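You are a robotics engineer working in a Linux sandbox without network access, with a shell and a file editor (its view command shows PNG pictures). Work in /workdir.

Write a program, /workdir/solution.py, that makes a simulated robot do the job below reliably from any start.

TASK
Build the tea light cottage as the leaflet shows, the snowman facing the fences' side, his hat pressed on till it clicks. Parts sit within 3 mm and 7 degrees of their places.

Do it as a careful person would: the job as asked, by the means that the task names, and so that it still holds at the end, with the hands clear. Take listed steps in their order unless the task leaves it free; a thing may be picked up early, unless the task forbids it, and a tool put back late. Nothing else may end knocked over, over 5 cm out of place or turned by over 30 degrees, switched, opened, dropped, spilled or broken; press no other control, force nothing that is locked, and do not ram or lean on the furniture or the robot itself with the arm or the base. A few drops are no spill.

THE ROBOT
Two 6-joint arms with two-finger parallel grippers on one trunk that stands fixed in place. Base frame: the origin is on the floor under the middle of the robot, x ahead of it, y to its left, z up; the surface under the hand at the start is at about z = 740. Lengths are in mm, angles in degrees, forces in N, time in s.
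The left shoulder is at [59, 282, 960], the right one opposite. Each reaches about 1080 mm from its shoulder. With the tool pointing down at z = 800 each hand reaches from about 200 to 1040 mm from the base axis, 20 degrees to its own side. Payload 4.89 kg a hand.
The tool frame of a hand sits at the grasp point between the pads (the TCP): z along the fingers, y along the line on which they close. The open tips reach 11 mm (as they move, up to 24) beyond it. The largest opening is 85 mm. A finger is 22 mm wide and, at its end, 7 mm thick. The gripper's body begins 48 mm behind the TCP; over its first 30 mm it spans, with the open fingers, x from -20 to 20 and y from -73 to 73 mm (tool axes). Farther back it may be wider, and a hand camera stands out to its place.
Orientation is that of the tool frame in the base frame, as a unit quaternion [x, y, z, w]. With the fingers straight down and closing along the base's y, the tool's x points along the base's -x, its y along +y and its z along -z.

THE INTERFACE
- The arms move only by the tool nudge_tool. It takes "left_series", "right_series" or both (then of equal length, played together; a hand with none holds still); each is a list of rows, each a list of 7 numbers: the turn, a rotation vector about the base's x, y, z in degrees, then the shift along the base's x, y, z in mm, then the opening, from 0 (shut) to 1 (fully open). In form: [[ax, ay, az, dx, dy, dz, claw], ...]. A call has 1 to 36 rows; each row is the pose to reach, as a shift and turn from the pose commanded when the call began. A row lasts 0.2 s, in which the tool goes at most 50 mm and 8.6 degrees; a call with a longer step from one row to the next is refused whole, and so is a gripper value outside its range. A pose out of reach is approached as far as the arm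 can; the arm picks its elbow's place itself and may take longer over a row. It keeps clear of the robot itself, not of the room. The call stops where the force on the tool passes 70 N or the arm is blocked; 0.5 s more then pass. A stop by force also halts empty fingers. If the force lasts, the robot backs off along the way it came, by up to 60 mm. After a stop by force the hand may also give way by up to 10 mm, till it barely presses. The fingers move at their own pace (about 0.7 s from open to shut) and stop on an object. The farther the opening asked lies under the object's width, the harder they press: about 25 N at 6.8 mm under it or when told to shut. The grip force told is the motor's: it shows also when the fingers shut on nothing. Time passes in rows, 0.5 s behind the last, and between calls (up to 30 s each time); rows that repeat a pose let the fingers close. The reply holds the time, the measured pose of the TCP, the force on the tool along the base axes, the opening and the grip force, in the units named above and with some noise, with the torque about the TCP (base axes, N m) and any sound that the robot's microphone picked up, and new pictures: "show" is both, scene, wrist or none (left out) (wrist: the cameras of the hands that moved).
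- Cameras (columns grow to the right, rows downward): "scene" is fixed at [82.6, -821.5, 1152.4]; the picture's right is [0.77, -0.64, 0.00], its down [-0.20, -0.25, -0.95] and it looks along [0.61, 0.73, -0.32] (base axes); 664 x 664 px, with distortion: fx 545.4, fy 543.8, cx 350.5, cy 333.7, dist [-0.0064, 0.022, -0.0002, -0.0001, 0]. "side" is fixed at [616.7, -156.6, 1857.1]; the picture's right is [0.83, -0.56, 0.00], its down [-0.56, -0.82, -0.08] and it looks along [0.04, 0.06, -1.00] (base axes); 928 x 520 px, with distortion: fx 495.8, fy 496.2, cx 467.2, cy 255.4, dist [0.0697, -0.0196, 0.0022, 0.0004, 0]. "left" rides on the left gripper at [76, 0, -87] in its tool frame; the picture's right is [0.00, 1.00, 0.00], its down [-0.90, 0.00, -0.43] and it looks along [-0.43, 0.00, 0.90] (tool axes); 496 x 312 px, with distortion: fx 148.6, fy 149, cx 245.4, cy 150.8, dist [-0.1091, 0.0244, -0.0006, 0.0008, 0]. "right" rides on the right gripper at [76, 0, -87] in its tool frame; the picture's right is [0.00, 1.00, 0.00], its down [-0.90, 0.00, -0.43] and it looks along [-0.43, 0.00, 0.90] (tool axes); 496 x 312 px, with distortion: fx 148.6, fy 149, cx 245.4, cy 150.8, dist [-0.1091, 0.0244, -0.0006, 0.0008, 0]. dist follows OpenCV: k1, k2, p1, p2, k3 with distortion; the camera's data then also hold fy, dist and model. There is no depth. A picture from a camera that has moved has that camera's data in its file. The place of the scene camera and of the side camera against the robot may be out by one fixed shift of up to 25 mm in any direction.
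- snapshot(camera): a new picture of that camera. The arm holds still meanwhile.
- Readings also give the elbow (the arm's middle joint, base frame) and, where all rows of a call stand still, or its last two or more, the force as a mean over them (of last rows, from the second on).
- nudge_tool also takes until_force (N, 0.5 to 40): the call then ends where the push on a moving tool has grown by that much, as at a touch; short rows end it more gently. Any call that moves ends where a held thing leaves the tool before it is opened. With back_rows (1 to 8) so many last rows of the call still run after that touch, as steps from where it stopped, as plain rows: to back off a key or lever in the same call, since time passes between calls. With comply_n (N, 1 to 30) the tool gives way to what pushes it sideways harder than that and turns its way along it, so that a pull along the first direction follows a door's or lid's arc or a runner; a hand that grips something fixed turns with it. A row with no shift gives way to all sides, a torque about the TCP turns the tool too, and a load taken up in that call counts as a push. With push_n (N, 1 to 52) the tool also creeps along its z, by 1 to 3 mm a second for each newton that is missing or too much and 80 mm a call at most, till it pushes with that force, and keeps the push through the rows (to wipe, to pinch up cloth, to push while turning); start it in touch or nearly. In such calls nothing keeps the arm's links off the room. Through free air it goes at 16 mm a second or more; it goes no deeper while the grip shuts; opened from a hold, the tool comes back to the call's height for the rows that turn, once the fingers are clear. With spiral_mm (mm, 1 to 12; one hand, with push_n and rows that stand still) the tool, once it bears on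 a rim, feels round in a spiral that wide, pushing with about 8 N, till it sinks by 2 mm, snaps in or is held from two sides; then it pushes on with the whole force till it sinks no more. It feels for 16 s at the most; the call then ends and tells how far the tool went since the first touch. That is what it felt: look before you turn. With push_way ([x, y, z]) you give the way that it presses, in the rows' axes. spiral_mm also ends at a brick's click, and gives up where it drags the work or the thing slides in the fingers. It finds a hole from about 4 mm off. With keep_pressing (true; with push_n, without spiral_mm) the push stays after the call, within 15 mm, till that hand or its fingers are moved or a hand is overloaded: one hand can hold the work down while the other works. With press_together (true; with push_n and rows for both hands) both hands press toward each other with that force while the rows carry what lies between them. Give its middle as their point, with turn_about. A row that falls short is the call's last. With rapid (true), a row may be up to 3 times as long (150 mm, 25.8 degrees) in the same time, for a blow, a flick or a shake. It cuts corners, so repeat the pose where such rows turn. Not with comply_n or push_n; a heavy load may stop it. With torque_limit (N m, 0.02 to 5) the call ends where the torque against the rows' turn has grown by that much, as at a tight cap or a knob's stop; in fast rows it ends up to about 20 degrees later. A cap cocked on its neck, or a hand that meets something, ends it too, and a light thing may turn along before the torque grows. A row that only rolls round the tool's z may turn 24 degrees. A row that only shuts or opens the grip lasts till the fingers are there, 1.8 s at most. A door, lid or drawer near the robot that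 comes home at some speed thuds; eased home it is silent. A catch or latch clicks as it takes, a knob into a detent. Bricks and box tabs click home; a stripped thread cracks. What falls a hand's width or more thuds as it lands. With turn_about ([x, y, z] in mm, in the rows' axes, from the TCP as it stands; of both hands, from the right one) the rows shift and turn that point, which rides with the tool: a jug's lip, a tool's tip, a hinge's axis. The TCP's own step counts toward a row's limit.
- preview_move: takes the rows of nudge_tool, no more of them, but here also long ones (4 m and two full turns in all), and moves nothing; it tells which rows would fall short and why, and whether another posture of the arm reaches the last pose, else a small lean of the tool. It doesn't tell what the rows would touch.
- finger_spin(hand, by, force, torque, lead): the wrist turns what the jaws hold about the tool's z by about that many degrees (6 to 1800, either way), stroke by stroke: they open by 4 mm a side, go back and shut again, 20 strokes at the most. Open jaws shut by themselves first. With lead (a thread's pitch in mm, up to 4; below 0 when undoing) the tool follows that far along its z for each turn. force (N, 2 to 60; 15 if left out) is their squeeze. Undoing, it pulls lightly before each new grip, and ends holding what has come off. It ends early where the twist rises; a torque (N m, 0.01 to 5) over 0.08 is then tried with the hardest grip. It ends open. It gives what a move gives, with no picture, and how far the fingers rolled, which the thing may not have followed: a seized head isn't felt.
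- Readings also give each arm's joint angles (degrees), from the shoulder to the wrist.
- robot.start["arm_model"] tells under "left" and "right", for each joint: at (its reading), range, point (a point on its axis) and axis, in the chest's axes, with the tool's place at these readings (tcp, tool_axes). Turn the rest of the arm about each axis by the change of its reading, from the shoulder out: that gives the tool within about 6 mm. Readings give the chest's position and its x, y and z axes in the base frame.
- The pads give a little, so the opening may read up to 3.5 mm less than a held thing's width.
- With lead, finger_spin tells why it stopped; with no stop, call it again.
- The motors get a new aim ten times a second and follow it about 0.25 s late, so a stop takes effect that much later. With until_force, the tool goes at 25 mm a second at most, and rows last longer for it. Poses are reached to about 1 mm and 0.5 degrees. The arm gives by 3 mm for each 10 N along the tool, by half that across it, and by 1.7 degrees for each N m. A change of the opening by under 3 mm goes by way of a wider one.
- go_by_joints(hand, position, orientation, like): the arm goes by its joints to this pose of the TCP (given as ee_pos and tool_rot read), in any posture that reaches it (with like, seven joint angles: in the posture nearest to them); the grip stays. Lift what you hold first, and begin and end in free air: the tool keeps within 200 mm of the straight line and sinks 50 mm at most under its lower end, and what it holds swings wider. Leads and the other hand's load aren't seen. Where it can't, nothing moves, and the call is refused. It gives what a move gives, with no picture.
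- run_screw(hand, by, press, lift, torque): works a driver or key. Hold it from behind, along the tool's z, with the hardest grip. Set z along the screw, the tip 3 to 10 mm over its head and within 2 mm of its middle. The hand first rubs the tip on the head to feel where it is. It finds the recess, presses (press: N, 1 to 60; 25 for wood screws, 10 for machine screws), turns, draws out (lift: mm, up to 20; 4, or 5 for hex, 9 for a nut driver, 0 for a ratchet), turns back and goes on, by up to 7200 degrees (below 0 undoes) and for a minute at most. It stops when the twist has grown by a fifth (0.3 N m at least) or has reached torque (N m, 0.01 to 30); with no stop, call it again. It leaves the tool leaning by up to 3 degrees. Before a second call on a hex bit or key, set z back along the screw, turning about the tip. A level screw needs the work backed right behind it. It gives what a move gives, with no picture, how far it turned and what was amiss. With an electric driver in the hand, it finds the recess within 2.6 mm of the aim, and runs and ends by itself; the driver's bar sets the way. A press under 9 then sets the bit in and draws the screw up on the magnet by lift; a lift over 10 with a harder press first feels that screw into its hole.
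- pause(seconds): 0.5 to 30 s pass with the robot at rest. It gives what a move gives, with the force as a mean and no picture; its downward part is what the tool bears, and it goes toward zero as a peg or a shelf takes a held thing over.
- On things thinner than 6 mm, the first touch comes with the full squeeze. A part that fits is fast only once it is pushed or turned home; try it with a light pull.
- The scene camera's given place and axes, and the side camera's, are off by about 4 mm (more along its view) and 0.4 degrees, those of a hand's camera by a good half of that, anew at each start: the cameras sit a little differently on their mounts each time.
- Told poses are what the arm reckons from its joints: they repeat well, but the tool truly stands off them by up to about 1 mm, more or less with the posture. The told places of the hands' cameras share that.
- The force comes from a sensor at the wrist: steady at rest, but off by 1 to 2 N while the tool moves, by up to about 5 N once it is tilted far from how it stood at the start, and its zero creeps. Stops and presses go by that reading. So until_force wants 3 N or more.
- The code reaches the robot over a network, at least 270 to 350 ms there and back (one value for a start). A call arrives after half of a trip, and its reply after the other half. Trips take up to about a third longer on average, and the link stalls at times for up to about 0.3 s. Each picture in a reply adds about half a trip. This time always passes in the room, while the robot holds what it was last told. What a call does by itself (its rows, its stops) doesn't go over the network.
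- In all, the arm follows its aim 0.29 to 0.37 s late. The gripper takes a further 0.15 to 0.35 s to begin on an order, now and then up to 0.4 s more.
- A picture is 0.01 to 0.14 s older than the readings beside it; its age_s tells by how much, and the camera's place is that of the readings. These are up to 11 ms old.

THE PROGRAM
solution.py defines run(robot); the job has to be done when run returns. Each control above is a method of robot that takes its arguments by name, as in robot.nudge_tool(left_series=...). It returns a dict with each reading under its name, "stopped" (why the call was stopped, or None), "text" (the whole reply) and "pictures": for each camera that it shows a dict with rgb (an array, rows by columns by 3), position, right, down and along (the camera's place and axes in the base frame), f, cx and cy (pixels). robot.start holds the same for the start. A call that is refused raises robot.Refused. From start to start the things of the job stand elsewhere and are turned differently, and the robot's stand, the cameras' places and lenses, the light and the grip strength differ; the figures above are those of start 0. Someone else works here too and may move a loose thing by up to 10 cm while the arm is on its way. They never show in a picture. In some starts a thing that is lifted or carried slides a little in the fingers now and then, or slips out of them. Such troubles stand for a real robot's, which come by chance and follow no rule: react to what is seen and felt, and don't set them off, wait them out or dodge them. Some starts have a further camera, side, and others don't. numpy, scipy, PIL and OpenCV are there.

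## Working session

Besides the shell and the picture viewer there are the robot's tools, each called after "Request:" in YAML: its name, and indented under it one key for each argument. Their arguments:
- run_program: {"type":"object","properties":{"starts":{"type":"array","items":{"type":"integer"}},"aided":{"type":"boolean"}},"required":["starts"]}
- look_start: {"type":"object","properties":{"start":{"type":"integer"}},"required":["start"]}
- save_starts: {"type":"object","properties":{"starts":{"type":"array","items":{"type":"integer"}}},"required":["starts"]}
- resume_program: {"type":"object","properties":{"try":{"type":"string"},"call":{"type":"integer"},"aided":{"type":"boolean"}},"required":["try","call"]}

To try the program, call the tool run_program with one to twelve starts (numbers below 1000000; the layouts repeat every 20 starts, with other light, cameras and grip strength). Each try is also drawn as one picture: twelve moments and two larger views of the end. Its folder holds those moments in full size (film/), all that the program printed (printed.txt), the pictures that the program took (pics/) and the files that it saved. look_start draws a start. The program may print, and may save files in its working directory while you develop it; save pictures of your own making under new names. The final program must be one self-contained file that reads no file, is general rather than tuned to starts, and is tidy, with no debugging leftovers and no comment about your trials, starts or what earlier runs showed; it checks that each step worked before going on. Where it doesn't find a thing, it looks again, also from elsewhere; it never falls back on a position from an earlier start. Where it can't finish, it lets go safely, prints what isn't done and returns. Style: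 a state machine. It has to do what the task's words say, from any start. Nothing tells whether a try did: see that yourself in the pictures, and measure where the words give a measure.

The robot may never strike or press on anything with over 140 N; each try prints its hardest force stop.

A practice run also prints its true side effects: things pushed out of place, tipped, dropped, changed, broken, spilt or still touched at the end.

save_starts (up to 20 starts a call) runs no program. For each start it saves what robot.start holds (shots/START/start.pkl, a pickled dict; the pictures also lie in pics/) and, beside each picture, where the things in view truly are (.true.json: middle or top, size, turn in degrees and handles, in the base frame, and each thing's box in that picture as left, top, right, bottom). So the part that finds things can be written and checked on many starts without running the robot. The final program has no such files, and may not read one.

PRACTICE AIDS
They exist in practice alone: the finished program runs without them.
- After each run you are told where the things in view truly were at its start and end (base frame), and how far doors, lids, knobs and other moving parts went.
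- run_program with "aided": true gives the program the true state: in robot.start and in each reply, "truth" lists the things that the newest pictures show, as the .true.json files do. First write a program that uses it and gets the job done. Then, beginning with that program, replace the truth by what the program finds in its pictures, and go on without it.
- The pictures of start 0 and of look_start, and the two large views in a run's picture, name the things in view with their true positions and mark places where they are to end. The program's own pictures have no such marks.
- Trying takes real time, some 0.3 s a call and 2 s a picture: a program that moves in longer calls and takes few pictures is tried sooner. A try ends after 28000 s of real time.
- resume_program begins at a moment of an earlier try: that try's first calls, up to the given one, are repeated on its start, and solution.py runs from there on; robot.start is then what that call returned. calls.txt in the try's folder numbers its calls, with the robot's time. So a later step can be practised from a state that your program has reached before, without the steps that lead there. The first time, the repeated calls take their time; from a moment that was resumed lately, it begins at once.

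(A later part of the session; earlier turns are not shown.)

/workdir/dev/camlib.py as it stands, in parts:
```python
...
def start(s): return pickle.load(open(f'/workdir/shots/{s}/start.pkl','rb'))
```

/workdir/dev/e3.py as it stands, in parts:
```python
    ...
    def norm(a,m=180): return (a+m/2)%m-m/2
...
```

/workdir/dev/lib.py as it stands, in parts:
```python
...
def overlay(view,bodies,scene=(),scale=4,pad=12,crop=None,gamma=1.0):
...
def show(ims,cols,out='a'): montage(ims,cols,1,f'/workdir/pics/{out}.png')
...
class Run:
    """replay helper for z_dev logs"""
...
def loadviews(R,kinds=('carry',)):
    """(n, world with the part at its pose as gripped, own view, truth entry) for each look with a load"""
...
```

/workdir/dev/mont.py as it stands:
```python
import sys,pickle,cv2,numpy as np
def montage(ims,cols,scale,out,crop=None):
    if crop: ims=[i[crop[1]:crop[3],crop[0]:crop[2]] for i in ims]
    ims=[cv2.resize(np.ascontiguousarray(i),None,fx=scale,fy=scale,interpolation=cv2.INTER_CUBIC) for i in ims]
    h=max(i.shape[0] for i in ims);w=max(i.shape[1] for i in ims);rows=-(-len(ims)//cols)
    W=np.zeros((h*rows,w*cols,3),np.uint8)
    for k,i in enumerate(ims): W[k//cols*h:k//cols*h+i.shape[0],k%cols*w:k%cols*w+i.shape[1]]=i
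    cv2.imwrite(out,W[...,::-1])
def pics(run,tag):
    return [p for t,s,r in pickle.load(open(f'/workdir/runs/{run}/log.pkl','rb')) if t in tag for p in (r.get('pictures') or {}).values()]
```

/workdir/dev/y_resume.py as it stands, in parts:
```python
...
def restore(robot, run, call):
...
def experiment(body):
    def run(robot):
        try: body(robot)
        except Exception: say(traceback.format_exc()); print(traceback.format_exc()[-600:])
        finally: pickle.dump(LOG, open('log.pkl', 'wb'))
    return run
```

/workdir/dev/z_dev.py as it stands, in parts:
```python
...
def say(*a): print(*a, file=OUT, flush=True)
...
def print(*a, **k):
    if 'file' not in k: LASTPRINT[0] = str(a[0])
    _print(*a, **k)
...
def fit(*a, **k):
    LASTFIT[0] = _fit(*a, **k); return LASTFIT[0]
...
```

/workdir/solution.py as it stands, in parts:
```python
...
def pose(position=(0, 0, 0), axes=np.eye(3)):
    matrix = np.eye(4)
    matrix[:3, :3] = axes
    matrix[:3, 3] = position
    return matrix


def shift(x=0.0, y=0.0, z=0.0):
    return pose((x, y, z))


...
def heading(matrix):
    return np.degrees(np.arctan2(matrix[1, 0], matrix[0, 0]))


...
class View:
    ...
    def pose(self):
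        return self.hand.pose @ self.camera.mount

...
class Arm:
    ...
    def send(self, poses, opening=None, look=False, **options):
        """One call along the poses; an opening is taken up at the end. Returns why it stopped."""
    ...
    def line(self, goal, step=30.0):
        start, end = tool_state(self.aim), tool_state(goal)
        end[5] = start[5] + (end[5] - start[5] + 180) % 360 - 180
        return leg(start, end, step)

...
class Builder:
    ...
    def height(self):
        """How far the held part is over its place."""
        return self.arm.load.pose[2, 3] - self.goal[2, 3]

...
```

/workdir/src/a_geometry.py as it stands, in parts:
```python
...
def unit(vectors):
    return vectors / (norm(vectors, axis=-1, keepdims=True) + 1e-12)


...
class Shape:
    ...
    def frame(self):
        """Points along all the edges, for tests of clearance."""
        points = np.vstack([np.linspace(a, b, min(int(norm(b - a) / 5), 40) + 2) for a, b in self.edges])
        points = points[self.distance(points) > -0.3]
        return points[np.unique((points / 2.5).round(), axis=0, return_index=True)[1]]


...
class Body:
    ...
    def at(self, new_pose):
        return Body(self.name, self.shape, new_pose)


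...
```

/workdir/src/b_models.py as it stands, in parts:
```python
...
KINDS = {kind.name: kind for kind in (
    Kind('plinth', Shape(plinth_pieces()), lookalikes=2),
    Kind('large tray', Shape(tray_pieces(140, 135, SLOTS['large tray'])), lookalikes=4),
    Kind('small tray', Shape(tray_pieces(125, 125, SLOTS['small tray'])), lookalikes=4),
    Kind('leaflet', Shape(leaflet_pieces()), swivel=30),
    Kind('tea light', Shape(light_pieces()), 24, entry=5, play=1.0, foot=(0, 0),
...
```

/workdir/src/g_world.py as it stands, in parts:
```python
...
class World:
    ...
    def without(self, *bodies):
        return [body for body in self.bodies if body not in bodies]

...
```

```bash
cd /workdir && grep -v "^    c" runs/012_start7/dev.txt | cut -c1-170
```

```text
start 476.3 dev [-0.25  0.49 -0.25] [-0.1  -0.02 -0.33] foot [-0.75 -0.25 87.74] -0.33 F [0.5, -0.3, -0.7] [0.08, 0.08, -0.02]
hold1 477.4 dev [-0.25  0.49 -0.35] [-0.1  -0.02 -0.33] foot [-0.75 -0.25 87.64] -0.33 F [0.3, -0.1, -0.8] [0.04, 0.06, -0.01]
hold1 478.6 dev [-0.25  0.39 -0.35] [-0.1  -0.02 -0.33] foot [-0.65 -0.27 87.64] -0.33 F [0.7, 0.0, -0.7] [0.03, 0.12, -0.01]
hold1 479.7 dev [-0.25  0.49 -0.35] [-0.1  -0.02 -0.33] foot [-0.75 -0.25 87.64] -0.33 F [0.5, -0.4, -0.8] [0.08, 0.09, -0.01]
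hold1 480.8 dev [-0.25  0.49 -0.35] [-0.1  -0.02 -0.33] foot [-0.75 -0.25 87.64] -0.33 F [0.6, 0.0, -0.7] [0.02, 0.11, -0.01]
hold1 481.9 dev [-0.25  0.39 -0.35] [-0.1  -0.02 -0.33] foot [-0.65 -0.27 87.64] -0.33 F [0.8, 0.3, -0.5] [0.0, 0.12, -0.01]
hold1 483.1 dev [-0.25  0.39 -0.35] [-0.1  -0.02 -0.33] foot [-0.65 -0.27 87.64] -0.33 F [0.3, -0.1, -0.7] [0.04, 0.06, -0.02]
hold1 484.2 dev [-0.25  0.39 -0.35] [-0.1  -0.02 -0.33] foot [-0.65 -0.27 87.64] -0.33 F [0.1, -0.1, -0.7] [0.04, 0.04, -0.01]
hold1 485.3 dev [-0.25  0.39 -0.35] [-0.1  -0.02 -0.33] foot [-0.65 -0.27 87.64] -0.33 F [0.1, 0.1, -0.4] [0.01, 0.03, 0.0]
hold1 486.4 dev [-0.25  0.39 -0.35] [-0.1  -0.02 -0.33] foot [-0.65 -0.27 87.64] -0.33 F [0.4, -0.2, -0.8] [0.06, 0.07, 0.0]
hold1 487.6 dev [-0.25  0.39 -0.35] [-0.1  -0.02 -0.33] foot [-0.65 -0.27 87.64] -0.33 F [0.0, 0.0, -0.3] [0.03, 0.01, 0.01]
hold15 491.5 dev [-0.25  0.39 -0.35] [-0.1  -0.02 -0.33] foot [-0.65 -0.27 87.64] -0.33 F [0.5, 0.0, -0.6] [0.02, 0.1, 0.02]
hold15 495.4 dev [-0.25  0.39 -0.35] [-0.1  -0.02 -0.33] foot [-0.65 -0.27 87.64] -0.33 F [1.0, 0.2, -0.7] [-0.01, 0.17, 0.02]
hold15 499.4 dev [-0.25  0.39 -0.35] [-0.1  -0.02 -0.33] foot [-0.65 -0.27 87.64] -0.33 F [0.6, 0.0, -0.5] [0.02, 0.12, 0.02]
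hold15 503.3 dev [-0.25  0.39 -0.35] [-0.1  -0.02 -0.33] foot [-0.65 -0.27 87.64] -0.33 F [0.7, 0.3, -0.2] [-0.03, 0.13, 0.01]
slow 505.2 dev [-0.15  0.39  0.65] [-0.1  -0.02 -0.33] foot [-0.62 -0.17 86.64] -0.33 F [0.9, 0.5, -0.5] [-0.06, 0.15, 0.01]
slow 507.1 dev [-0.25  0.49  0.65] [-0.1  -0.02 -0.33] foot [-0.73 -0.24 84.64] -0.33 F [0.7, -0.1, -0.5] [0.01, 0.12, 0.01]
slow 509.1 dev [-0.15  0.59  0.65] [-0.1  -0.02 -0.33] foot [-0.8  -0.12 82.64] -0.33 F [0.7, 0.0, -0.3] [0.02, 0.11, 0.01]
slow 511.0 dev [-0.25  0.59  0.55] [-0.1  -0.02 -0.33] foot [-0.81 -0.21 80.54] -0.33 F [0.3, -0.1, -0.6] [0.04, 0.06, 0.02]
up 512.5 dev [-0.55  0.59  0.35] [-0.1  -0.02 -0.33] foot [-0.92 -0.52 88.34] -0.33 F [0.8, -0.2, -0.9] [0.03, 0.13, -0.03]
slow 514.5 dev [-0.35  0.59  0.35] [-0.1  -0.02 -0.33] foot [-0.86 -0.32 86.34] -0.33 F [1.2, 0.6, -1.0] [-0.07, 0.17, 0.01]
slow 516.4 dev [-0.35  0.59  0.95] [-0.1  -0.02 -0.33] foot [-0.86 -0.32 84.94] -0.33 F [0.8, 0.3, -0.4] [-0.05, 0.12, 0.0]
slow 518.4 dev [-0.35  0.29  0.65] [-0.1  -0.02 -0.33] foot [-0.56 -0.39 82.64] -0.33 F [0.5, -0.1, -0.4] [0.0, 0.08, 0.0]
slow 520.3 dev [-0.35  0.49  0.65] [-0.1  -0.02 -0.33] foot [-0.74 -0.33 80.64] -0.33 F [0.6, 0.2, -0.2] [-0.03, 0.09, 0.02]
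up 521.8 dev [-0.55  0.39  0.25] [-0.1  -0.02 -0.33] foot [-0.72 -0.56 88.24] -0.33 F [0.4, 0.2, -1.1] [-0.01, 0.07, 0.01]
slow 523.8 dev [-0.45  0.29 -0.15] [-0.1  -0.02 -0.33] foot [-0.59 -0.49 85.84] -0.33 F [0.7, -0.1, -0.8] [0.02, 0.13, 0.02]
slow 525.7 dev [-0.55  0.29  0.95] [-0.1  -0.02 -0.33] foot [-0.61 -0.58 84.94] -0.33 F [0.9, 0.5, -0.5] [-0.06, 0.15, 0.0]
slow 527.6 dev [-0.25  0.29  0.85] [-0.1  -0.02 -0.33] foot [-0.53 -0.29 82.84] -0.33 F [0.6, -0.2, -0.5] [0.03, 0.13, 0.03]
slow 529.5 dev [-0.55  0.09  0.75] [-0.1  -0.02 -0.33] foot [-0.4  -0.62 80.74] -0.33 F [1.0, -0.3, -0.7] [0.04, 0.16, 0.02]
up 531.0 dev [-0.45  0.29  0.45] [-0.1  -0.02 -0.33] foot [-0.6  -0.49 88.44] -0.33 F [1.1, -0.1, -0.9] [0.01, 0.18, 0.01]
slow8 536.0 dev [-0.55  0.39  0.55] [-0.1  -0.02 -0.33] foot [-0.69 -0.55 80.54] -0.33 F [0.2, 0.2, -0.4] [-0.03, 0.04, 0.03]
up 537.6 dev [-0.55  0.09  0.35] [-0.1  -0.02 -0.33] foot [-0.43 -0.64 88.34] -0.33 F [0.7, -0.1, -0.8] [0.01, 0.11, -0.01]
slow8 542.5 dev [-0.75  1.09  0.25] [-0.1  -0.02 -0.33] foot [-1.42 -0.58 80.24] -0.33 F [1.3, -0.2, -0.8] [0.04, 0.21, 0.01]
up 544.0 dev [-0.05  0.89 -0.05] [-0.1  -0.02 -0.33] foot [-1.09  0.04 87.94] -0.33 F [0.7, 0.3, -1.1] [-0.04, 0.11, -0.01]
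slow8 549.0 dev [-0.25  0.89  0.35] [-0.1  -0.02 -0.33] foot [-1.1  -0.14 80.34] -0.33 F [0.6, 0.2, -0.4] [-0.01, 0.11, 0.03]
up 550.5 dev [-0.45  0.69  0.05] [-0.1  -0.02 -0.33] foot [-0.99 -0.39 88.04] -0.33 F [1.0, 0.4, -0.8] [-0.04, 0.18, 0.0]
slow8 555.4 dev [-0.55  0.69  0.25] [-0.1  -0.02 -0.33] foot [-0.98 -0.48 80.24] -0.33 F [1.3, 0.2, -0.2] [-0.03, 0.21, 0.01]
up 557.0 dev [-0.45  0.59  0.45] [-0.1  -0.02 -0.33] foot [-0.89 -0.42 88.44] -0.33 F [0.9, 0.3, -1.4] [-0.04, 0.14, -0.01]
slow8 561.9 dev [-0.65  0.49  0.75] [-0.1  -0.02 -0.33] foot [-0.81 -0.63 80.74] -0.33 F [1.1, -0.3, -0.4] [0.05, 0.17, 0.01]
up 563.4 dev [-0.85  0.39  0.15] [-0.1  -0.02 -0.33] foot [-0.79 -0.85 88.14] -0.33 F [0.9, 0.0, -0.2] [-0.01, 0.17, 0.0]
--- 0 0 564.9 dev [-0.85  0.39 -0.05] [-0.1  -0.02 -0.33] foot [-0.76 -0.84 78.94] -0.33 F [0.6, -0.3, -0.7] [0.04, 0.1, 0.02]
peck False 571.1 dev [0.05 0.19 0.55] [-0.1  -0.02 -0.33] foot [-0.31 -0.   70.54] -0.33 F [1.2, -0.7, -0.2] [0.12, 0.18, 0.02]
rest 573.2 dev [0.05 0.19 0.55] [-0.1  -0.02 -0.33] foot [-0.31 -0.   70.54] -0.33 F [0.6, -0.2, -0.2] [0.04, 0.1, 0.03]
[]
--- 0 0.6 576.0 dev [0.27 0.75 0.35] [-0.1  -0.02 -0.33] foot [-0.84  0.93 79.34] -0.33 F [0.9, -0.2, -0.8] [0.02, 0.16, 0.0]
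peck True 582.3 dev [-0.33  0.45  0.  ] [-0.03  0.07 -0.33] foot [-0.79  0.18 72.24] -0.33 F [0.8, -0.4, 0.6] [0.09, 0.14, 0.02]
rest 584.4 dev [-0.23  0.45  0.  ] [-0.1  -0.02 -0.33] foot [-0.64  0.38 72.24] -0.33 F [0.7, -0.7, 0.1] [0.12, 0.12, 0.01]
[]
--- 0 -0.6 587.2 dev [-0.06  0.34  0.04] [-0.1  -0.02 -0.33] foot [-0.52 -0.7  79.04] -0.33 F [1.2, -0.1, -0.6] [0.03, 0.18, -0.02]
peck True 590.6 dev [-0.46 -0.06  0.  ] [-0.1  -0.02 -0.33] foot [-0.21 -1.17 75.44] -0.33 F [0.6, 0.1, -0.6] [-0.02, 0.12, 0.03]
rest 592.8 dev [-0.46 -0.06  0.  ] [-0.1  -0.02 -0.33] foot [-0.21 -1.17 75.44] -0.33 F [1.1, 0.0, -0.2] [-0.01, 0.18, 0.01]
[]
--- 0 1.2 595.4 dev [-0.71  0.2  -0.25] [-0.1  -0.02 -0.33] foot [-0.54  0.44 78.74] -0.33 F [0.4, 0.0, -0.8] [-0.01, 0.08, 0.01]
peck True 601.4 dev [-0.71  0.3   0.  ] [-0.03  0.07 -0.33] foot [-0.74  0.38 72.24] -0.33 F [1.1, -0.2, 0.2] [0.07, 0.15, 0.0]
rest 603.5 dev [-0.71  0.3   0.  ] [-0.1  -0.02 -0.33] foot [-0.61  0.48 72.24] -0.33 F [0.7, -0.1, -0.4] [0.05, 0.12, 0.01]
[]
--- 0 -1.2 606.3 dev [-0.68  0.48  0.14] [-0.1  -0.02 -0.33] foot [-0.81 -1.86 79.14] -0.33 F [1.4, -0.4, -0.7] [0.05, 0.2, 0.01]
peck True 609.8 dev [-0.88  0.28  0.  ] [-0.1  -0.02 -0.33] foot [-0.64 -2.1  75.34] -0.33 F [0.8, -0.1, 0.1] [0.02, 0.12, 0.01]
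rest 611.9 dev [-0.88  0.28  0.  ] [-0.1  -0.02 -0.33] foot [-0.64 -2.1  75.34] -0.33 F [1.0, -0.1, 0.2] [0.0, 0.15, 0.01]
[]
--- 0 1.8 614.5 dev [0.21 0.36 0.45] [-0.1  -0.02 -0.33] foot [-0.48  1.97 79.45] -0.33 F [1.4, -0.8, -0.7] [0.09, 0.21, 0.01]
peck True 618.7 dev [0.11 0.26 0.  ] [-0.03  0.07 -0.33] foot [-0.52  1.76 75.45] -0.33 F [1.4, 0.4, 0.5] [-0.04, 0.21, -0.01]
rest 620.8 dev [0.11 0.26 0.  ] [-0.1  -0.02 -0.33] foot [-0.39  1.86 75.45] -0.33 F [1.4, 0.1, -0.2] [0.0, 0.23, 0.0]
[]
--- 0 -1.8 623.6 dev [-0.7   0.13 -0.36] [-0.1  -0.02 -0.33] foot [-0.46 -2.56 78.64] -0.33 F [1.0, -0.4, -0.4] [0.06, 0.17, 0.02]
peck True 627.8 dev [-0.4  -0.07  0.  ] [-0.1  -0.02 -0.33] foot [-0.18 -2.31 75.54] -0.33 F [1.4, -0.2, 0.5] [0.02, 0.19, 0.0]
rest 629.9 dev [-0.4  -0.07  0.  ] [-0.1  -0.02 -0.33] foot [-0.18 -2.31 75.54] -0.33 F [1.0, -0.2, -0.4] [0.03, 0.15, 0.01]
[]
--- 0.8 0 632.5 dev [ 0.06  0.57 -0.45] [-0.1  -0.02 -0.33] foot [ 0.09  0.08 78.55] -0.33 F [1.5, -0.4, -0.7] [0.04, 0.24, 0.01]
peck False 638.6 dev [-0.44  0.87 -0.35] [-0.1  -0.02 -0.33] foot [-0.29 -0.32 69.64] -0.33 F [1.3, -0.6, -0.5] [0.09, 0.18, 0.0]
rest 640.7 dev [-0.54  0.87 -0.35] [-0.1  -0.02 -0.33] foot [-0.31 -0.41 69.64] -0.33 F [1.5, -0.7, -0.4] [0.1, 0.22, 0.0]
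[]
--- -0.8 0 643.5 dev [-0.55  0.12 -0.16] [-0.1  -0.02 -0.33] foot [-1.22 -0.62 78.84] -0.33 F [1.5, -0.5, -0.9] [0.06, 0.24, 0.0]
peck False 649.7 dev [-0.65  0.42 -0.16] [-0.1  -0.02 -0.33] foot [-1.5  -0.64 69.84] -0.33 F [1.3, -0.1, -0.8] [0.01, 0.2, 0.0]
rest 651.8 dev [-0.65  0.42 -0.06] [-0.1  -0.02 -0.33] foot [-1.5  -0.64 69.94] -0.33 F [1.6, -0.2, -0.8] [0.01, 0.24, 0.01]
[('rner post', [552.0, -68.0, 792.0], 1)]
--- 1.5 0 654.6 dev [-0.41  0.75  0.15] [-0.1  -0.02 -0.33] foot [ 0.5  -0.33 79.15] -0.33 F [1.4, 0.0, -0.9] [-0.01, 0.22, -0.02]
peck False 660.8 dev [-0.61  0.95  0.45] [-0.1  -0.02 -0.33] foot [ 0.29 -0.46 70.45] -0.33 F [1.5, 0.1, -0.4] [0.01, 0.21, 0.0]
rest 662.9 dev [-0.61  0.95  0.45] [-0.1  -0.02 -0.33] foot [ 0.29 -0.46 70.45] -0.33 F [1.2, 0.1, -0.3] [0.01, 0.17, 0.0]
[]
--- -1.5 0 665.7 dev [ 0.01  0.54 -0.66] [-0.1  -0.02 -0.33] foot [-2.19  0.03 78.34] -0.33 F [1.0, 0.2, -0.9] [-0.03, 0.14, -0.01]
peck False 671.9 dev [-0.09  0.34 -0.26] [-0.1  -0.02 -0.33] foot [-1.98 -0.1  69.74] -0.33 F [1.4, 0.1, -0.4] [-0.04, 0.2, 0.02]
rest 674.0 dev [-0.19  0.34 -0.26] [-0.1  -0.02 -0.33] foot [-2.01 -0.2  69.74] -0.33 F [1.1, 0.1, -0.5] [-0.01, 0.16, 0.02]
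[('rner post', [533.0, 11.0, 792.0], 1)]
--- 2.2 0 677.0 dev [-0.17  0.23 -0.15] [-0.1  -0.02 -0.33] foot [ 1.76 -0.23 78.85] -0.33 F [1.5, 0.1, -0.7] [-0.01, 0.22, 0.0]
peck True 681.2 dev [-0.27  0.23  0.  ] [-0.1  -0.02 -0.33] foot [ 1.75 -0.32 75.45] -0.33 F [1.1, -0.1, -0.1] [0.0, 0.18, 0.02]
rest 683.3 dev [-0.27  0.13  0.  ] [-0.1  -0.02 -0.33] foot [ 1.85 -0.35 75.45] -0.33 F [1.0, 0.0, -0.3] [-0.02, 0.17, 0.01]
[]
--- -2.2 0 686.2 dev [-0.02  0.66 -0.06] [-0.1  -0.02 -0.33] foot [-3.02  0.03 78.93] -0.33 F [1.3, -0.4, -0.8] [0.05, 0.19, 0.01]
peck True 689.6 dev [-0.02  0.46  0.  ] [-0.1  -0.02 -0.33] foot [-2.81 -0.02 75.43] -0.33 F [1.1, -0.3, -0.3] [0.05, 0.17, 0.02]
rest 691.8 dev [-0.02  0.46  0.  ] [-0.1  -0.02 -0.33] foot [-2.81 -0.02 75.43] -0.33 F [1.5, -0.2, -0.7] [0.04, 0.25, 0.02]
[]
```

```bash
cd /workdir && cat > dev/e6.py <<'E'
def body(robot):
    np.set_printoptions(precision=2)
    B = restore(robot, '011_start7', 161); a = B.arm
    def dev(tag):
        e = inv(B.goal) @ a.load.pose; d = (a.tool - a.aim)[:3, 3]
        say(tag, 'foot', e[:3, 3], round(heading(e), 2), 'F', a.reply['left_contact_force'], a.reply['left_torque'])
    def steer(target, gain):
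        for k in range(6):
            miss = (target - a.load.pose)[:3, 3]
            if norm(miss * (1, 1, 0.2)) < 0.2: break
            a.send(a.line(pose(miss * (gain if norm(miss) < 1.5 else 1)) @ a.aim))
        return k
    for v in (0.3, 0.5, 0.7, 0.9, 1.1, -0.5, -0.7, -0.9, 0.6, 0.8, -0.8, 1.0):
        top = shift(z=76 + 1.5) @ B.goal @ shift(-0.4, v)
        a.send(a.line(top @ a.grip, 3)); k = steer(top, 0.5); dev(f'--- {v} steer {k}')
        for force in (3, 4.5, 6, 8):
            st = a.send(a.line(shift(z=68 - B.height()) @ a.aim, 0.35), until_force=force); dev(f'  peck {force} {bool(st)}')
            if not st or B.height() > 74.5: break
        a.send([a.aim], look=True)
        say('  ', [(t['name'][-9:], t['centre'], t['tilt']) for t in TRUTH if t['tilt'] > 0.5 and 'roof' not in t['name']])
        a.send(a.line(shift(z=78 - B.height()) @ a.aim, 3))
run = experiment(body)
E
cat src/*.py dev/z_dev.py dev/y_resume.py dev/e6.py > solution.py
```

```text
(no output)
```

Request:
resume_program:
  try: "011_start7"
  call: 161
  aided: true

```text
start 7: the program ran to its end; ended at 700 s after 130 calls; force stops 0; side effects: cottage side1 is still touched; picture: runs/013_start7/film.png
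truly, at the start (base frame, mm): cottage plinth middle [592.0, -39.0, 752.0], turned 14.0 degrees; battery tea light middle [640.0, -493.0, 757.0], turned 180.0 degrees; grooved corner post middle [497.0, 323.0, 789.0], turned -75.0 degrees; grooved corner post middle [513.0, 263.0, 789.0], turned -75.0 degrees; grooved corner post middle [529.0, 203.0, 789.0], turned -75.0 degrees; grooved corner post middle [545.0, 143.0, 789.0], turned -75.0 degrees; door gable middle [696.0, 218.0, 807.0], turned -75.0 degrees; window gable middle [665.0, 334.0, 807.0], turned -75.0 degrees; cottage side wall middle [624.0, 199.0, 785.0], turned -75.0 degrees; standing fir middle [722.0, -229.0, 796.0], turned -88.0 degrees; picket fence middle [602.0, -234.0, 768.0], turned -88.0 degrees; cottage side wall middle [593.0, 315.0, 785.0], turned -75.0 degrees; standing fir middle [662.0, -232.0, 796.0], turned -88.0 degrees; picket fence middle [547.0, -237.0, 768.0], turned -88.0 degrees; gingham roof middle [526.0, -511.0, 791.0], turned 84.0 degrees; red chimney middle [483.0, -295.0, 770.0], turned 75.0 degrees
truly, at the end (base frame, mm): cottage plinth middle [592.0, -39.0, 752.0], turned 14.0 degrees; battery tea light middle [586.0, -18.0, 777.0], turned 176.0 degrees; grooved corner post middle [553.0, -68.0, 792.0], turned 14.0 degrees; grooved corner post middle [640.0, -46.0, 792.0], turned 104.0 degrees; grooved corner post middle [621.0, 32.0, 792.0], turned -166.0 degrees; grooved corner post middle [533.0, 11.0, 792.0], turned -76.0 degrees; door gable middle [596.0, -57.0, 821.0], turned 14.0 degrees; window gable middle [578.0, 21.0, 821.0], turned 14.0 degrees; cottage side wall middle [624.0, 199.0, 785.0], turned -75.0 degrees; standing fir middle [722.0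, -229.0, 796.0], turned -88.0 degrees; picket fence middle [602.0, -234.0, 768.0], turned -88.0 degrees; cottage side wall middle [543.0, -28.0, 877.0], turned -76.0 degrees; standing fir middle [662.0, -232.0, 796.0], turned -88.0 degrees; picket fence middle [547.0, -237.0, 768.0], turned -88.0 degrees; gingham roof middle [526.0, -511.0, 791.0], turned 84.0 degrees; red chimney middle [483.0, -295.0, 770.0], turned 75.0 degrees
```

```bash
cd /workdir && grep -v "^    c" runs/013_start7/dev.txt | cut -c1-170
```

```text
--- 0.3 steer 5 foot [-0.92 -0.28 77.34] -0.33 F [0.4, 0.0, -0.4] [0.03, 0.08, -0.01]
  peck 3 False foot [-0.94 -0.46 68.94] -0.33 F [0.9, -0.3, -0.1] [0.05, 0.15, 0.03]
   [('rner post', [552.0, -68.0, 792.0], 1)]
--- 0.5 steer 5 foot [-0.37  0.3  77.64] -0.33 F [0.5, -0.1, -0.8] [0.01, 0.11, 0.01]
  peck 3 True foot [-0.6   0.14 72.24] -0.33 F [0.9, 0.6, 0.3] [-0.08, 0.12, 0.0]
  peck 4.5 True foot [-0.47  0.21 72.14] -0.33 F [0.6, 0.1, 1.2] [0.02, 0.11, 0.0]
  peck 6 True foot [-0.25  0.7  71.75] -0.33 F [0.3, 0.2, -0.8] [-0.05, 0.06, 0.0]
  peck 8 False foot [-0.67 -0.22 68.64] -0.33 F [0.8, -0.1, -0.5] [0.0, 0.13, 0.01]
   [('side wall', [542.0, -28.0, 867.0], 1)]
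--- 0.7 steer 5 foot [-0.68 -0.14 77.44] -0.33 F [0.9, 0.3, -1.2] [-0.03, 0.14, 0.0]
  peck 3 True foot [-0.21  0.45 72.05] -0.33 F [1.4, -0.5, 0.0] [0.1, 0.21, 0.02]
  peck 4.5 True foot [-0.32  0.82 72.05] -0.33 F [1.0, -0.3, 0.7] [0.04, 0.16, 0.02]
  peck 6 False foot [-0.18  0.07 67.75] -0.33 F [1.1, 0.1, -0.5] [-0.03, 0.16, 0.01]
   [('side wall', [543.0, -29.0, 866.0], 1)]
--- 0.9 steer 5 foot [-0.9   0.64 77.14] -0.33 F [0.3, -0.5, -0.7] [0.08, 0.06, 0.01]
  peck 3 False foot [-0.82  0.43 68.54] -0.33 F [0.5, -0.2, -0.2] [0.03, 0.08, 0.02]
   [('side wall', [543.0, -28.0, 867.0], 1)]
--- 1.1 steer 5 foot [-0.88  0.74 78.04] -0.33 F [1.0, -0.4, -0.7] [0.05, 0.17, 0.01]
  peck 3 False foot [-0.55  0.27 68.24] -0.33 F [0.4, 0.0, -0.6] [0.01, 0.07, 0.03]
   [('side wall', [543.0, -28.0, 867.0], 1)]
--- -0.5 steer 5 foot [-1.24 -0.72 77.34] -0.33 F [0.9, -0.4, -0.5] [0.06, 0.14, 0.0]
  peck 3 True foot [-0.62 -1.18 75.74] -0.33 F [1.2, -0.3, -0.1] [0.04, 0.18, -0.01]
   [('side wall', [541.0, -29.0, 874.0], 1)]
--- -0.7 steer 5 foot [-0.34 -1.25 77.64] -0.33 F [1.2, 0.1, -0.8] [-0.02, 0.2, 0.0]
  peck 3 True foot [-0.26 -1.37 75.64] -0.33 F [1.2, 0.1, -0.1] [-0.03, 0.17, -0.01]
   [('side wall', [541.0, -29.0, 874.0], 1)]
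--- -0.9 steer 5 foot [-1.14 -0.74 77.74] -0.33 F [1.4, -0.7, -0.7] [0.09, 0.22, 0.0]
  peck 3 False foot [-0.98 -1.07 68.24] -0.33 F [1.1, -0.4, -0.1] [0.06, 0.17, 0.0]
   [('rner post', [552.0, -68.0, 792.0], 1), ('side wall', [541.0, -28.0, 867.0], 1)]
--- 0.6 steer 5 foot [-0.68  0.69 77.34] -0.33 F [1.3, 0.2, -1.0] [-0.03, 0.19, -0.01]
  peck 3 True foot [-0.64  0.35 71.94] -0.33 F [1.2, -0.6, 0.6] [0.1, 0.21, 0.02]
  peck 4.5 True foot [-0.32  0.41 71.75] -0.33 F [1.2, -0.1, 0.5] [0.02, 0.22, 0.01]
  peck 6 False foot [-0.06  0.56 68.05] -0.33 F [1.5, -0.1, -0.3] [0.02, 0.26, 0.02]
   [('side wall', [543.0, -28.0, 867.0], 1)]
--- 0.8 steer 5 foot [-0.9   1.05 77.64] -0.33 F [1.7, 0.0, -1.0] [0.0, 0.26, 0.01]
  peck 3 True foot [-0.49  0.55 71.84] -0.33 F [1.2, -0.1, 0.2] [-0.01, 0.19, 0.0]
  peck 4.5 True foot [-0.15  0.67 71.35] -0.33 F [1.3, -0.1, -0.6] [0.03, 0.19, -0.01]
  peck 6 False foot [-0.19  0.48 68.45] -0.33 F [1.1, -0.1, -0.9] [0.02, 0.17, -0.01]
   [('side wall', [543.0, -29.0, 867.0], 1)]
--- -0.8 steer 5 foot [-1.11 -1.06 77.34] -0.33 F [1.1, -0.4, -0.8] [0.06, 0.17, 0.01]
  peck 3 True foot [-1.11 -1.47 76.04] -0.33 F [1.4, -0.4, 0.0] [0.05, 0.18, 0.01]
   [('side wall', [541.0, -28.0, 875.0], 1)]
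--- 1.0 steer 5 foot [-0.97  0.76 77.14] -0.33 F [0.8, -0.1, 0.0] [0.0, 0.13, 0.01]
  peck 3 True foot [-0.55  0.77 73.74] -0.33 F [1.0, -0.6, -0.1] [0.07, 0.17, 0.01]
  peck 4.5 False foot [-0.62  0.39 68.04] -0.33 F [0.6, -0.1, -1.0] [0.0, 0.11, 0.01]
   [('side wall', [543.0, -28.0, 867.0], 1)]
```

```bash
cd /workdir/dev && export OMP_NUM_THREADS=1 OPENBLAS_NUM_THREADS=1 && cat > t42.py <<'E'
from lib import *
R=Run('013_start7'); prev=None
for n,(kw,r) in list(R.calls.items())[:60]:
    rows=np.array(kw['left_series']); p=np.array(r['left_ee_pos'])
    if prev is not None: print(n,len(rows),rows[-1][3:6].round(2),'->',(p-prev).round(1), bool(r['stopped']))
    prev=p
E
python3 t42.py
```

```text
163 1 [0. 0. 0.] -> [-0.1  0.   0. ] False
164 1 [0. 0. 0.] -> [0. 0. 0.] False
165 1 [0. 0. 0.] -> [0. 0. 0.] False
166 1 [0. 0. 0.] -> [0. 0. 0.] False
167 1 [0. 0. 0.] -> [0. 0. 0.] False
168 1 [0. 0. 0.] -> [0. 0. 0.] False
169 27 [ 0.    0.   -9.35] -> [-0.2  0.  -8.4] False
170 3 [0. 0. 0.] -> [0.1 0.  0. ] False
171 4 [0.   0.   9.05] -> [0. 0. 9.] False
172 1 [0.19 0.05 0.29] -> [ 0.   0.  -0.1] False
173 1 [ 0.4  -0.02 -0.17] -> [ 1.2  0.7 -0.3] False
174 1 [-0.2  -0.37 -0.02] -> [-0.4 -1.1  0.1] False
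175 1 [0. 0. 0.] -> [0. 0. 0.] False
176 1 [0. 0. 0.] -> [0. 0. 0.] False
177 1 [0. 0. 0.] -> [0. 0. 0.] False
178 1 [0. 0. 0.] -> [0. 0. 0.] False
179 28 [ 0.    0.   -9.65] -> [-0.1  0.1 -5.4] True
180 13 [ 0.    0.   -4.25] -> [ 0.1 -0.1 -0.1] True
181 12 [ 0.    0.   -4.15] -> [ 0.4  0.  -0.4] True
182 11 [ 0.    0.   -3.75] -> [-1.   0.2 -3.1] False
183 3 [0. 0. 0.] -> [0.  0.  0.1] False
184 4 [0.   0.   9.25] -> [ 0.  -0.1  8.8] False
185 1 [-0.01  0.45  0.25] -> [0.4 1.1 0. ] False
186 1 [ 0.2  -0.4  -0.02] -> [ 0.1 -0.2  0.1] False
187 1 [ 0.15 -0.3  -0.07] -> [ 0.5 -1.2 -0.1] False
188 1 [-0.1   0.3  -0.02] -> [ 0.   0.  -0.1] False
189 1 [-0.1   0.3   0.03] -> [-0.6  1.3 -0.2] False
190 1 [ 0.2  -0.35  0.13] -> [ 1.  -0.4  0.1] False
191 1 [-0.3  -0.15  0.08] -> [-1.3 -0.5  0.1] False
192 27 [ 0.    0.   -9.45] -> [ 0.8 -0.4 -5.4] True
193 12 [ 0.    0.   -4.05] -> [0.2 0.3 0. ] True
194 12 [ 0.    0.   -4.05] -> [-0.7 -0.3 -4.3] False
195 3 [0. 0. 0.] -> [ 0.   0.  -0.1] False
196 4 [ 0.    0.   10.35] -> [ 0.   0.4 10.6] False
197 1 [ 0.16  0.65 -0.86] -> [ 0.2  0.9 -1. ] False
198 1 [ 0.19 -0.33  0.13] -> [ 0.  -0.1  0. ] False
199 1 [ 0.19 -0.28  0.13] -> [0. 0. 0.] False
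200 1 [ 0.19 -0.28  0.13] -> [ 1.2 -0.6  0. ] False
201 1 [-0.41  0.02  0.13] -> [-0.4 -0.8  1. ] False
202 1 [-0.21  0.42 -0.37] -> [-0.6  1.  -1.2] False
203 1 [0. 0. 0.] -> [0.  0.  0.1] False
204 27 [ 0.    0.   -9.15] -> [-0.2 -0.1 -8.6] False
205 3 [0. 0. 0.] -> [0. 0. 0.] False
206 4 [0.   0.   9.45] -> [-0.1 -0.1  9.1] False
207 1 [ 0.22  0.48 -0.45] -> [-0.1  0.  -0.1] False
208 1 [ 0.39  0.05 -0.02] -> [1.5 0.6 0.1] False
209 1 [-0.36 -0.25 -0.07] -> [-1.4 -0.7 -0.4] False
210 1 [0.34 0.1  0.13] -> [ 0.1  0.  -0.1] False
211 1 [0.29 0.1  0.18] -> [ 1.3  0.5 -0.1] False
212 1 [-0.36 -0.15  0.23] -> [-0.1 -0.1  0.1] False
213 1 [-0.31 -0.1   0.18] -> [-0.9 -0.1  0.9] False
214 29 [  0.     0.   -10.05] -> [-0.4 -0.4 -9.8] False
215 3 [0. 0. 0.] -> [0.  0.  0.1] False
216 4 [0.   0.   9.65] -> [-0.1  0.2  9. ] False
217 1 [-1.55 -0.13 -0.22] -> [-1.   0.3  0. ] False
218 1 [ 0.12 -0.29  0.08] -> [ 0.  -0.1  0. ] False
219 1 [0. 0. 0.] -> [0. 0. 0.] False
220 1 [0. 0. 0.] -> [0. 0. 0.] False
221 1 [0. 0. 0.] -> [0. 0. 0.] False
```

```bash
cd /workdir/dev && export OMP_NUM_THREADS=1 OPENBLAS_NUM_THREADS=1 && cat > t43.py <<'E'
from lib import *
runs=[Run(n) for n in ('011_start7','011_start2','010_start0','010_start1','010_start5','010_start8','010_start4')]
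def ev(gain,big,verbose=False,R=None):
    E=[]
    for R in ([R] if R else runs):
        aim={s:np.array(R.start[s+'_ee_pos'],float) for s in ('left','right')}
        for n,(kw,r) in R.calls.items():
            s='left' if 'left_series' in kw else 'right'; rows=np.array(kw[s+'_series']); p=np.array(r[s+'_ee_pos']); step=rows[-1][3:6]
            aim[s]=aim[s]+step; d=p-aim[s]; way=unit(step)
            if r['stopped']:
                aim[s]=aim[s]+way*(way@d) if 'until_force' in kw else p
                if norm(p-aim[s])>2: aim[s]=p
                if verbose: print(n,s,'STOP',d.round(1))
                continue
            if verbose: print(n,s,step.round(0),d.round(2))
            if 'until_force' in kw and len(rows)>5 and step[2]<0: E.append(d)
            if norm(step)>big: aim[s]=aim[s]+gain*d
    return np.array(E)
for g in (0,.1,.2,.3,.5,1):
    E=ev(g,3); print(g,len(E),E.mean(0),E.std(0))
import io,contextlib
b=io.StringIO()
with contextlib.redirect_stdout(b): ev(0,3,True,runs[1])
print('\n'.join(b.getvalue().split('\n')[:110]))
E
python3 t43.py
```

```text
0 115 [ 0.   -0.05  0.3 ] [0.45 0.69 2.67]
0.1 115 [0.1  0.02 0.32] [0.29 0.28 2.57]
0.2 115 [0.11 0.02 0.34] [0.27 0.27 2.48]
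0.3 115 [0.1  0.03 0.34] [0.27 0.26 2.38]
0.5 115 [0.1  0.03 0.34] [0.28 0.27 2.21]
1 115 [0.08 0.04 0.3 ] [0.34 0.31 1.83]
1 left [-271.  159.   80.] [-0.7 -0.5 -0.4]
2 right [ -82. -197.  -70.] [-0.1  0.1 -0.2]
3 right [180.   0.   0.] [ 0.   0.2 -0.7]
4 right [143.   0.  28.] [-0.16  0.4  -0.24]
5 right [  0. 250.   0.] [-0.06  0.2  -0.24]
6 right [-143.   50.  -28.] [0.3 0.1 0. ]
7 right [-180.    0.    0.] [-0.1 -0.1 -0.1]
8 right [-136. -230.  137.] [-0.7 -0.2 -0.3]
9 left [ 136.  -90. -137.] [-0.2 -0.2  0. ]
10 left [180.   0.   0.] [-0.2  0.3 -0.4]
11 left [143. -90.  28.] [-0.46  0.3  -0.34]
12 left [-323. -120.  -28.] [-0.6  0.   0.4]
13 left [ 228. -118.  -58.] [-0.28 -0.23 -0.2 ]
14 left [0. 0. 0.] [-0.18 -0.13 -0.2 ]
15 left [0. 0. 0.] [-0.28 -0.23 -0.1 ]
16 left [-249.  286.  195.] [-0.25 -0.11 -0.1 ]
17 left [-115.  132.    0.] [ 0.  -0.6 -0.5]
18 right [365. 344. -84.] [ 0.2   0.52 -0.33]
19 right [   0.    0. -111.] [0.2  0.32 0.3 ]
20 right [0. 0. 0.] [0.3  0.42 0.2 ]
21 right [0. 0. 0.] [ 0.1   0.22 -0.1 ]
22 right [-153. -372.  -10.] [ 0.16 -0.29  0.12]
23 right [ 64.  28. -10.] [-0.19  0.23  0.32]
24 right [0. 0. 0.] [-0.19  0.23  0.42]
25 right [ -1.   1. -30.] [ 0.07  0.24 -0.17]
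26 right [ -0.   0. -45.] [ 0.17  0.14 -0.37]
27 right [0. 0. 0.] [ 0.17  0.14 -0.17]
28 right [ 0.  0. 25.] [ 0.07  0.14 -0.17]
29 right [112. 342.  18.] [-0.05  0.05 -0.41]
30 right [ -0.   0. -30.] [ 0.33 -0.2  -0.02]
31 right [-0.  0. -4.] [-0.29  0.23 -0.31]
32 right [ 1. -0.  0.] [-0.1  -0.04  0.11]
33 right [-0.  0. -0.] [-0.12 -0.11  0.23]
34 right STOP [0.1 0.2 7.7]
35 right [0. 0. 0.] [-0.02  0.29  0.1 ]
36 right [-0. -0. 45.] [-0.3   0.29 -0.1 ]
37 right [ 0.  0. 30.] [-0.    0.29 -0.4 ]
38 right [-258. -230.  211.] [-0.5   0.66  0.  ]
39 right [-129. -115.    0.] [-0.2  0.3 -0.4]
40 left [ 181.  -30. -174.] [ 0.62 -0.74 -0.34]
41 left [0. 0. 0.] [ 0.62 -0.64 -0.24]
42 left [  0.   0. -30.] [ 0.38 -1.2  -0.29]
43 left [ -0.  -0. -45.] [ 0.22 -0.49 -0.09]
44 left [0. 0. 0.] [ 0.32 -0.49 -0.09]
45 left [ 0.  0. 25.] [-0.28 -0.59  0.21]
46 left [ 157. -333.   24.] [-0.32 -0.91 -0.17]
47 left [  8.  -9. -28.] [ 0.03 -0.67 -0.49]
48 left [ 0.  1. -4.] [ 0.32 -0.4  -0.9 ]
49 left [-0. -0.  0.] [ 0.11 -1.13  0.1 ]
50 left [ 0.  1. -1.] [ 0.57 -0.97 -0.41]
51 left [-0. -0.  1.] [-0.27 -0.8  -0.61]
52 left STOP [ 0.6 -0.7  4.5]
53 left [0. 0. 0.] [-0.17 -0.2  -0.2 ]
54 left [ 0. -0. 45.] [ 0.03 -0.59  0.4 ]
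55 left [ 0.  0. 30.] [ 0.03 -0.49 -0.2 ]
56 left [-167.  348.    7.] [-0.3  -1.33 -0.17]
57 left [ 15. -68. -10.] [-0.24 -1.26 -0.27]
58 left [0. 0. 0.] [-0.24 -1.26 -0.17]
59 left [ -0.   0. -30.] [-0.65 -0.72  0.13]
60 left [ -0.  -0. -45.] [ 0.03 -0.89  0.13]
61 left [0. 0. 0.] [ 0.03 -0.89  0.23]
62 left [ 0.  0. 25.] [-0.17 -0.69 -0.17]
63 left [ 145. -380.   51.] [-0.24 -0.86  0.14]
64 left [  0.   0. -27.] [ 0.26 -1.16 -0.39]
65 left [  7.   9. -29.] [-0.01 -0.83  0.17]
66 left [ 0.  2. -4.] [-0.1  -1.12  0.09]
67 left [0. 0. 0.] [-0.1  -1.31 -0.19]
68 left STOP [-0.2 -1.3  5.3]
69 left [0. 0. 0.] [ 0.4  -0.61  0.1 ]
70 left [-0.  0. 45.] [-0.08 -0.27  0.3 ]
71 left [ 0.  0. 30.] [ 0.02 -0.37  0.2 ]
72 left [-243.  321.  171.] [ 0.02 -0.47  0.2 ]
73 left [-104.  138.    0.] [-0.8 -1.  -0.6]
74 right [154. 534. -27.] [-0.65  0.15 -0.73]
75 right [   0.    0. -137.] [-0.15  0.15 -0.35]
76 right [ 68.  15. -10.] [-0.63  0.79 -0.25]
77 right [0. 0. 0.] [-0.33  0.49 -0.35]
78 right [ -0.  -1. -30.] [-0.31  0.4  -0.13]
79 right [ -0.  -0. -45.] [-0.32  0.63 -0.63]
80 right [0. 0. 0.] [-0.32  0.73 -0.43]
81 right [ 0.  0. 25.] [-0.52  0.63 -0.23]
82 right [ 148. -180.  104.] [-0.28  0.24 -0.27]
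83 right [ 65. -79. -80.] [0.21 0.66 0.03]
84 right [ -8.   9. -28.] [-0.52  0.28 -0.68]
85 right [-0. -1. -3.] [ 0.03  0.66 -1.1 ]
86 right [-0. -1.  0.] [-0.62  0.53 -0.21]
87 right [ 1.  0. -1.] [-0.36 -0.1  -0.51]
88 right [-0.  1.  0.] [-0.3   0.86 -0.92]
89 right STOP [-0.1  0.9  4. ]
90 right [0. 0. 0.] [-0.1   0.86  0.  ]
91 right [ 0.  0. 45.] [-0.58  0.5  -0.3 ]
92 right [ 0.  0. 30.] [-0.38 -0.   -0.2 ]
93 right [-333. -232.  170.] [-0.68 -0.06 -0.3 ]
94 right [-95. -66.   0.] [-0.3  0.8 -0.6]
95 left [ 193.  -82. -164.] [-0.48 -1.53 -0.44]
96 left [ 15. -68. -10.] [-0.54 -1.46 -0.44]
97 left [0. 0. 0.] [-0.54 -1.56 -0.44]
98 left [ -0.   1. -30.] [-0.9  -0.95 -0.7 ]
99 left [ -0.  -0. -45.] [-0.12 -0.89 -0.8 ]
100 left [0. 0. 0.] [-0.12 -0.89 -0.6 ]
101 left [ 0.  0. 25.] [-0.22 -1.19 -0.3 ]
102 left [ 226. -211.   23.] [-0.37 -1.45 -0.79]
103 left [ -8.  -9. -29.] [-0.31 -0.96 -0.73]
104 left [ 0. -1. -3.] [-0.26 -1.09 -0.43]
105 left STOP [-0.3 -1.1 17.7]
106 left STOP [ 0.1 -1.2 17.9]
107 left [0. 0. 3.] [ 0.14 -1.19 -0.9 ]
108 left [0. 1. 2.] [-0.44 -0.95 -0.93]
109 left [ 0.  2. -3.] [-0.06 -1.15 -0.86]
110 left [-0.  0. -0.] [ 0.33 -1.35 -0.8 ]
```

```bash
cd /workdir/dev && export OMP_NUM_THREADS=1 OPENBLAS_NUM_THREADS=1 && cat > t44.py <<'E'
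from lib import *
import pickle
def dataset(names):
    out=[]
    for name in names:
        R=Run(name)
        for n,W,v,t in loadviews(R,('carry','align')):
            out.append((name,n,W,v,t))
    return out
def trials(W,v,slides,spread_of,**kw):
    part=W.part; across=v.tool[:3,1]; doubt=KINDS[part.name].doubt
    sag=unit(across[2]*across-Z); frame=pose(v.tool[:3,3],np.c_[np.cross(across,sag),across,sag]); res=[]
    for s in slides:
        tr=part.at(pose(s*sag)@part.pose); q=fit([tr],[v],W.without(part),spread_of(s,doubt),frame,(2.5,1.5,1.2),shadowed=True)
        res.append((s,q,frame[:3,:3].T@(tr.pose-part.pose)[:3,3],tr))
    return res
if __name__=='__main__':
    D=dataset(['011_start2','011_start7']); ims=[]
    for name,n,W,v,t in D:
        if (name[-1],n) in (('2',125),('2',126),('2',103),('7',49),('2',84)):
            print(name,n,W.part.name,None if t is None else (t['centre']-W.part.middle).round(1))
            for tight in (0,1):
                res=trials(W,v,range(0,22,3),lambda s,d:(0.5,0.15,2,0.2,1,d) if s and not tight else (0.2,0.15,2 if s else 1,0.1,0.2,d))
                print('  ',' '.join(f'{s}:{q:.2f}({d[0]:.1f},{d[2]:.1f})' for s,q,d,_ in res))
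            ims+=[overlay(v,[W.part],W.bodies,scale=5,crop=(215,85,275,230)),overlay(v,[max(res,key=lambda r:r[1])[3]],W.without(W.part),scale=5,crop=(215,85,275,230))]
    show(ims,5)
E
python3 t44.py
```

```text
011_start2 84 post [-0.5  0.9 -1.9]
   0:0.53(-0.0,1.5) 3:0.78(-1.4,2.2) 6:0.64(2.1,1.8) 9:0.41(-1.3,10.3) 12:0.41(-1.5,10.8) 15:0.39(0.6,18.1) 18:0.38(0.0,19.1) 21:0.35(-0.6,19.8)
   0:0.53(-0.0,1.5) 3:0.53(-0.1,1.8) 6:0.34(-0.1,8.8) 9:0.35(-0.1,10.1) 12:0.31(-0.2,10.4) 15:0.36(0.1,18.4) 18:0.39(0.0,19.2) 21:0.35(-0.0,19.5)
011_start2 103 post [ 0.1  0.4 -0.2]
   0:0.60(-0.2,0.2) 3:0.72(1.5,0.2) 6:0.41(-0.6,7.0) 9:0.43(-1.4,8.9) 12:0.42(-1.6,9.5) 15:0.26(-0.0,17.0) 18:0.26(-0.3,18.7) 21:0.30(-1.1,19.3)
   0:0.60(-0.2,0.2) 3:0.60(-0.3,0.3) 6:0.34(-0.2,6.8) 9:0.37(-0.2,7.1) 12:0.39(-0.2,8.9) 15:0.26(0.0,18.3) 18:0.26(-0.0,18.6) 21:0.28(-0.1,18.9)
011_start2 125 window gable [-0.2 -0.6 -5.4]
   0:0.74(0.1,0.6) 3:0.90(-0.2,3.2) 6:0.89(-0.4,3.5) 9:0.90(-0.6,3.9) 12:0.72(-1.4,11.3) 15:0.77(-1.6,15.6) 18:0.77(-2.2,17.2) 21:0.86(-2.5,17.9)
   0:0.74(0.1,0.6) 3:0.89(-0.1,3.1) 6:0.89(-0.2,3.3) 9:0.89(-0.2,3.6) 12:0.67(-0.1,11.6) 15:0.70(0.0,15.5) 18:0.70(-0.1,16.5) 21:0.81(-0.2,16.6)
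011_start2 126 window gable [ 0.1 -0.2 -4.8]
   0:0.79(0.3,1.3) 3:0.92(0.5,2.7) 6:0.92(0.3,3.1) 9:0.92(-0.0,3.5) 12:0.94(2.7,13.9) 15:0.97(1.3,15.0) 18:0.95(-1.4,16.9) 21:0.90(-1.7,17.5)
   0:0.79(0.3,1.3) 3:0.93(0.1,2.9) 6:0.92(0.1,3.1) 9:0.92(-0.0,3.4) 12:0.93(0.2,15.6) 15:0.89(0.0,15.9) 18:0.89(0.0,16.2) 21:0.91(-0.0,16.5)
011_start7 49 post [ 0.2  0.  -1.3]
   0:0.63(-0.1,0.6) 3:0.83(1.6,0.7) 6:0.42(-1.6,8.9) 9:0.45(-1.8,9.4) 12:0.45(-2.0,9.8) 15:0.40(0.3,17.7) 18:0.38(-0.2,18.4) 21:0.31(-0.7,19.0)
   0:0.63(-0.1,0.6) 3:0.63(-0.2,0.8) 6:0.33(-0.1,8.9) 9:0.36(-0.1,9.2) 12:0.33(-0.2,9.4) 15:0.38(0.0,18.0) 18:0.37(-0.0,18.4) 21:0.35(-0.1,18.6)
```

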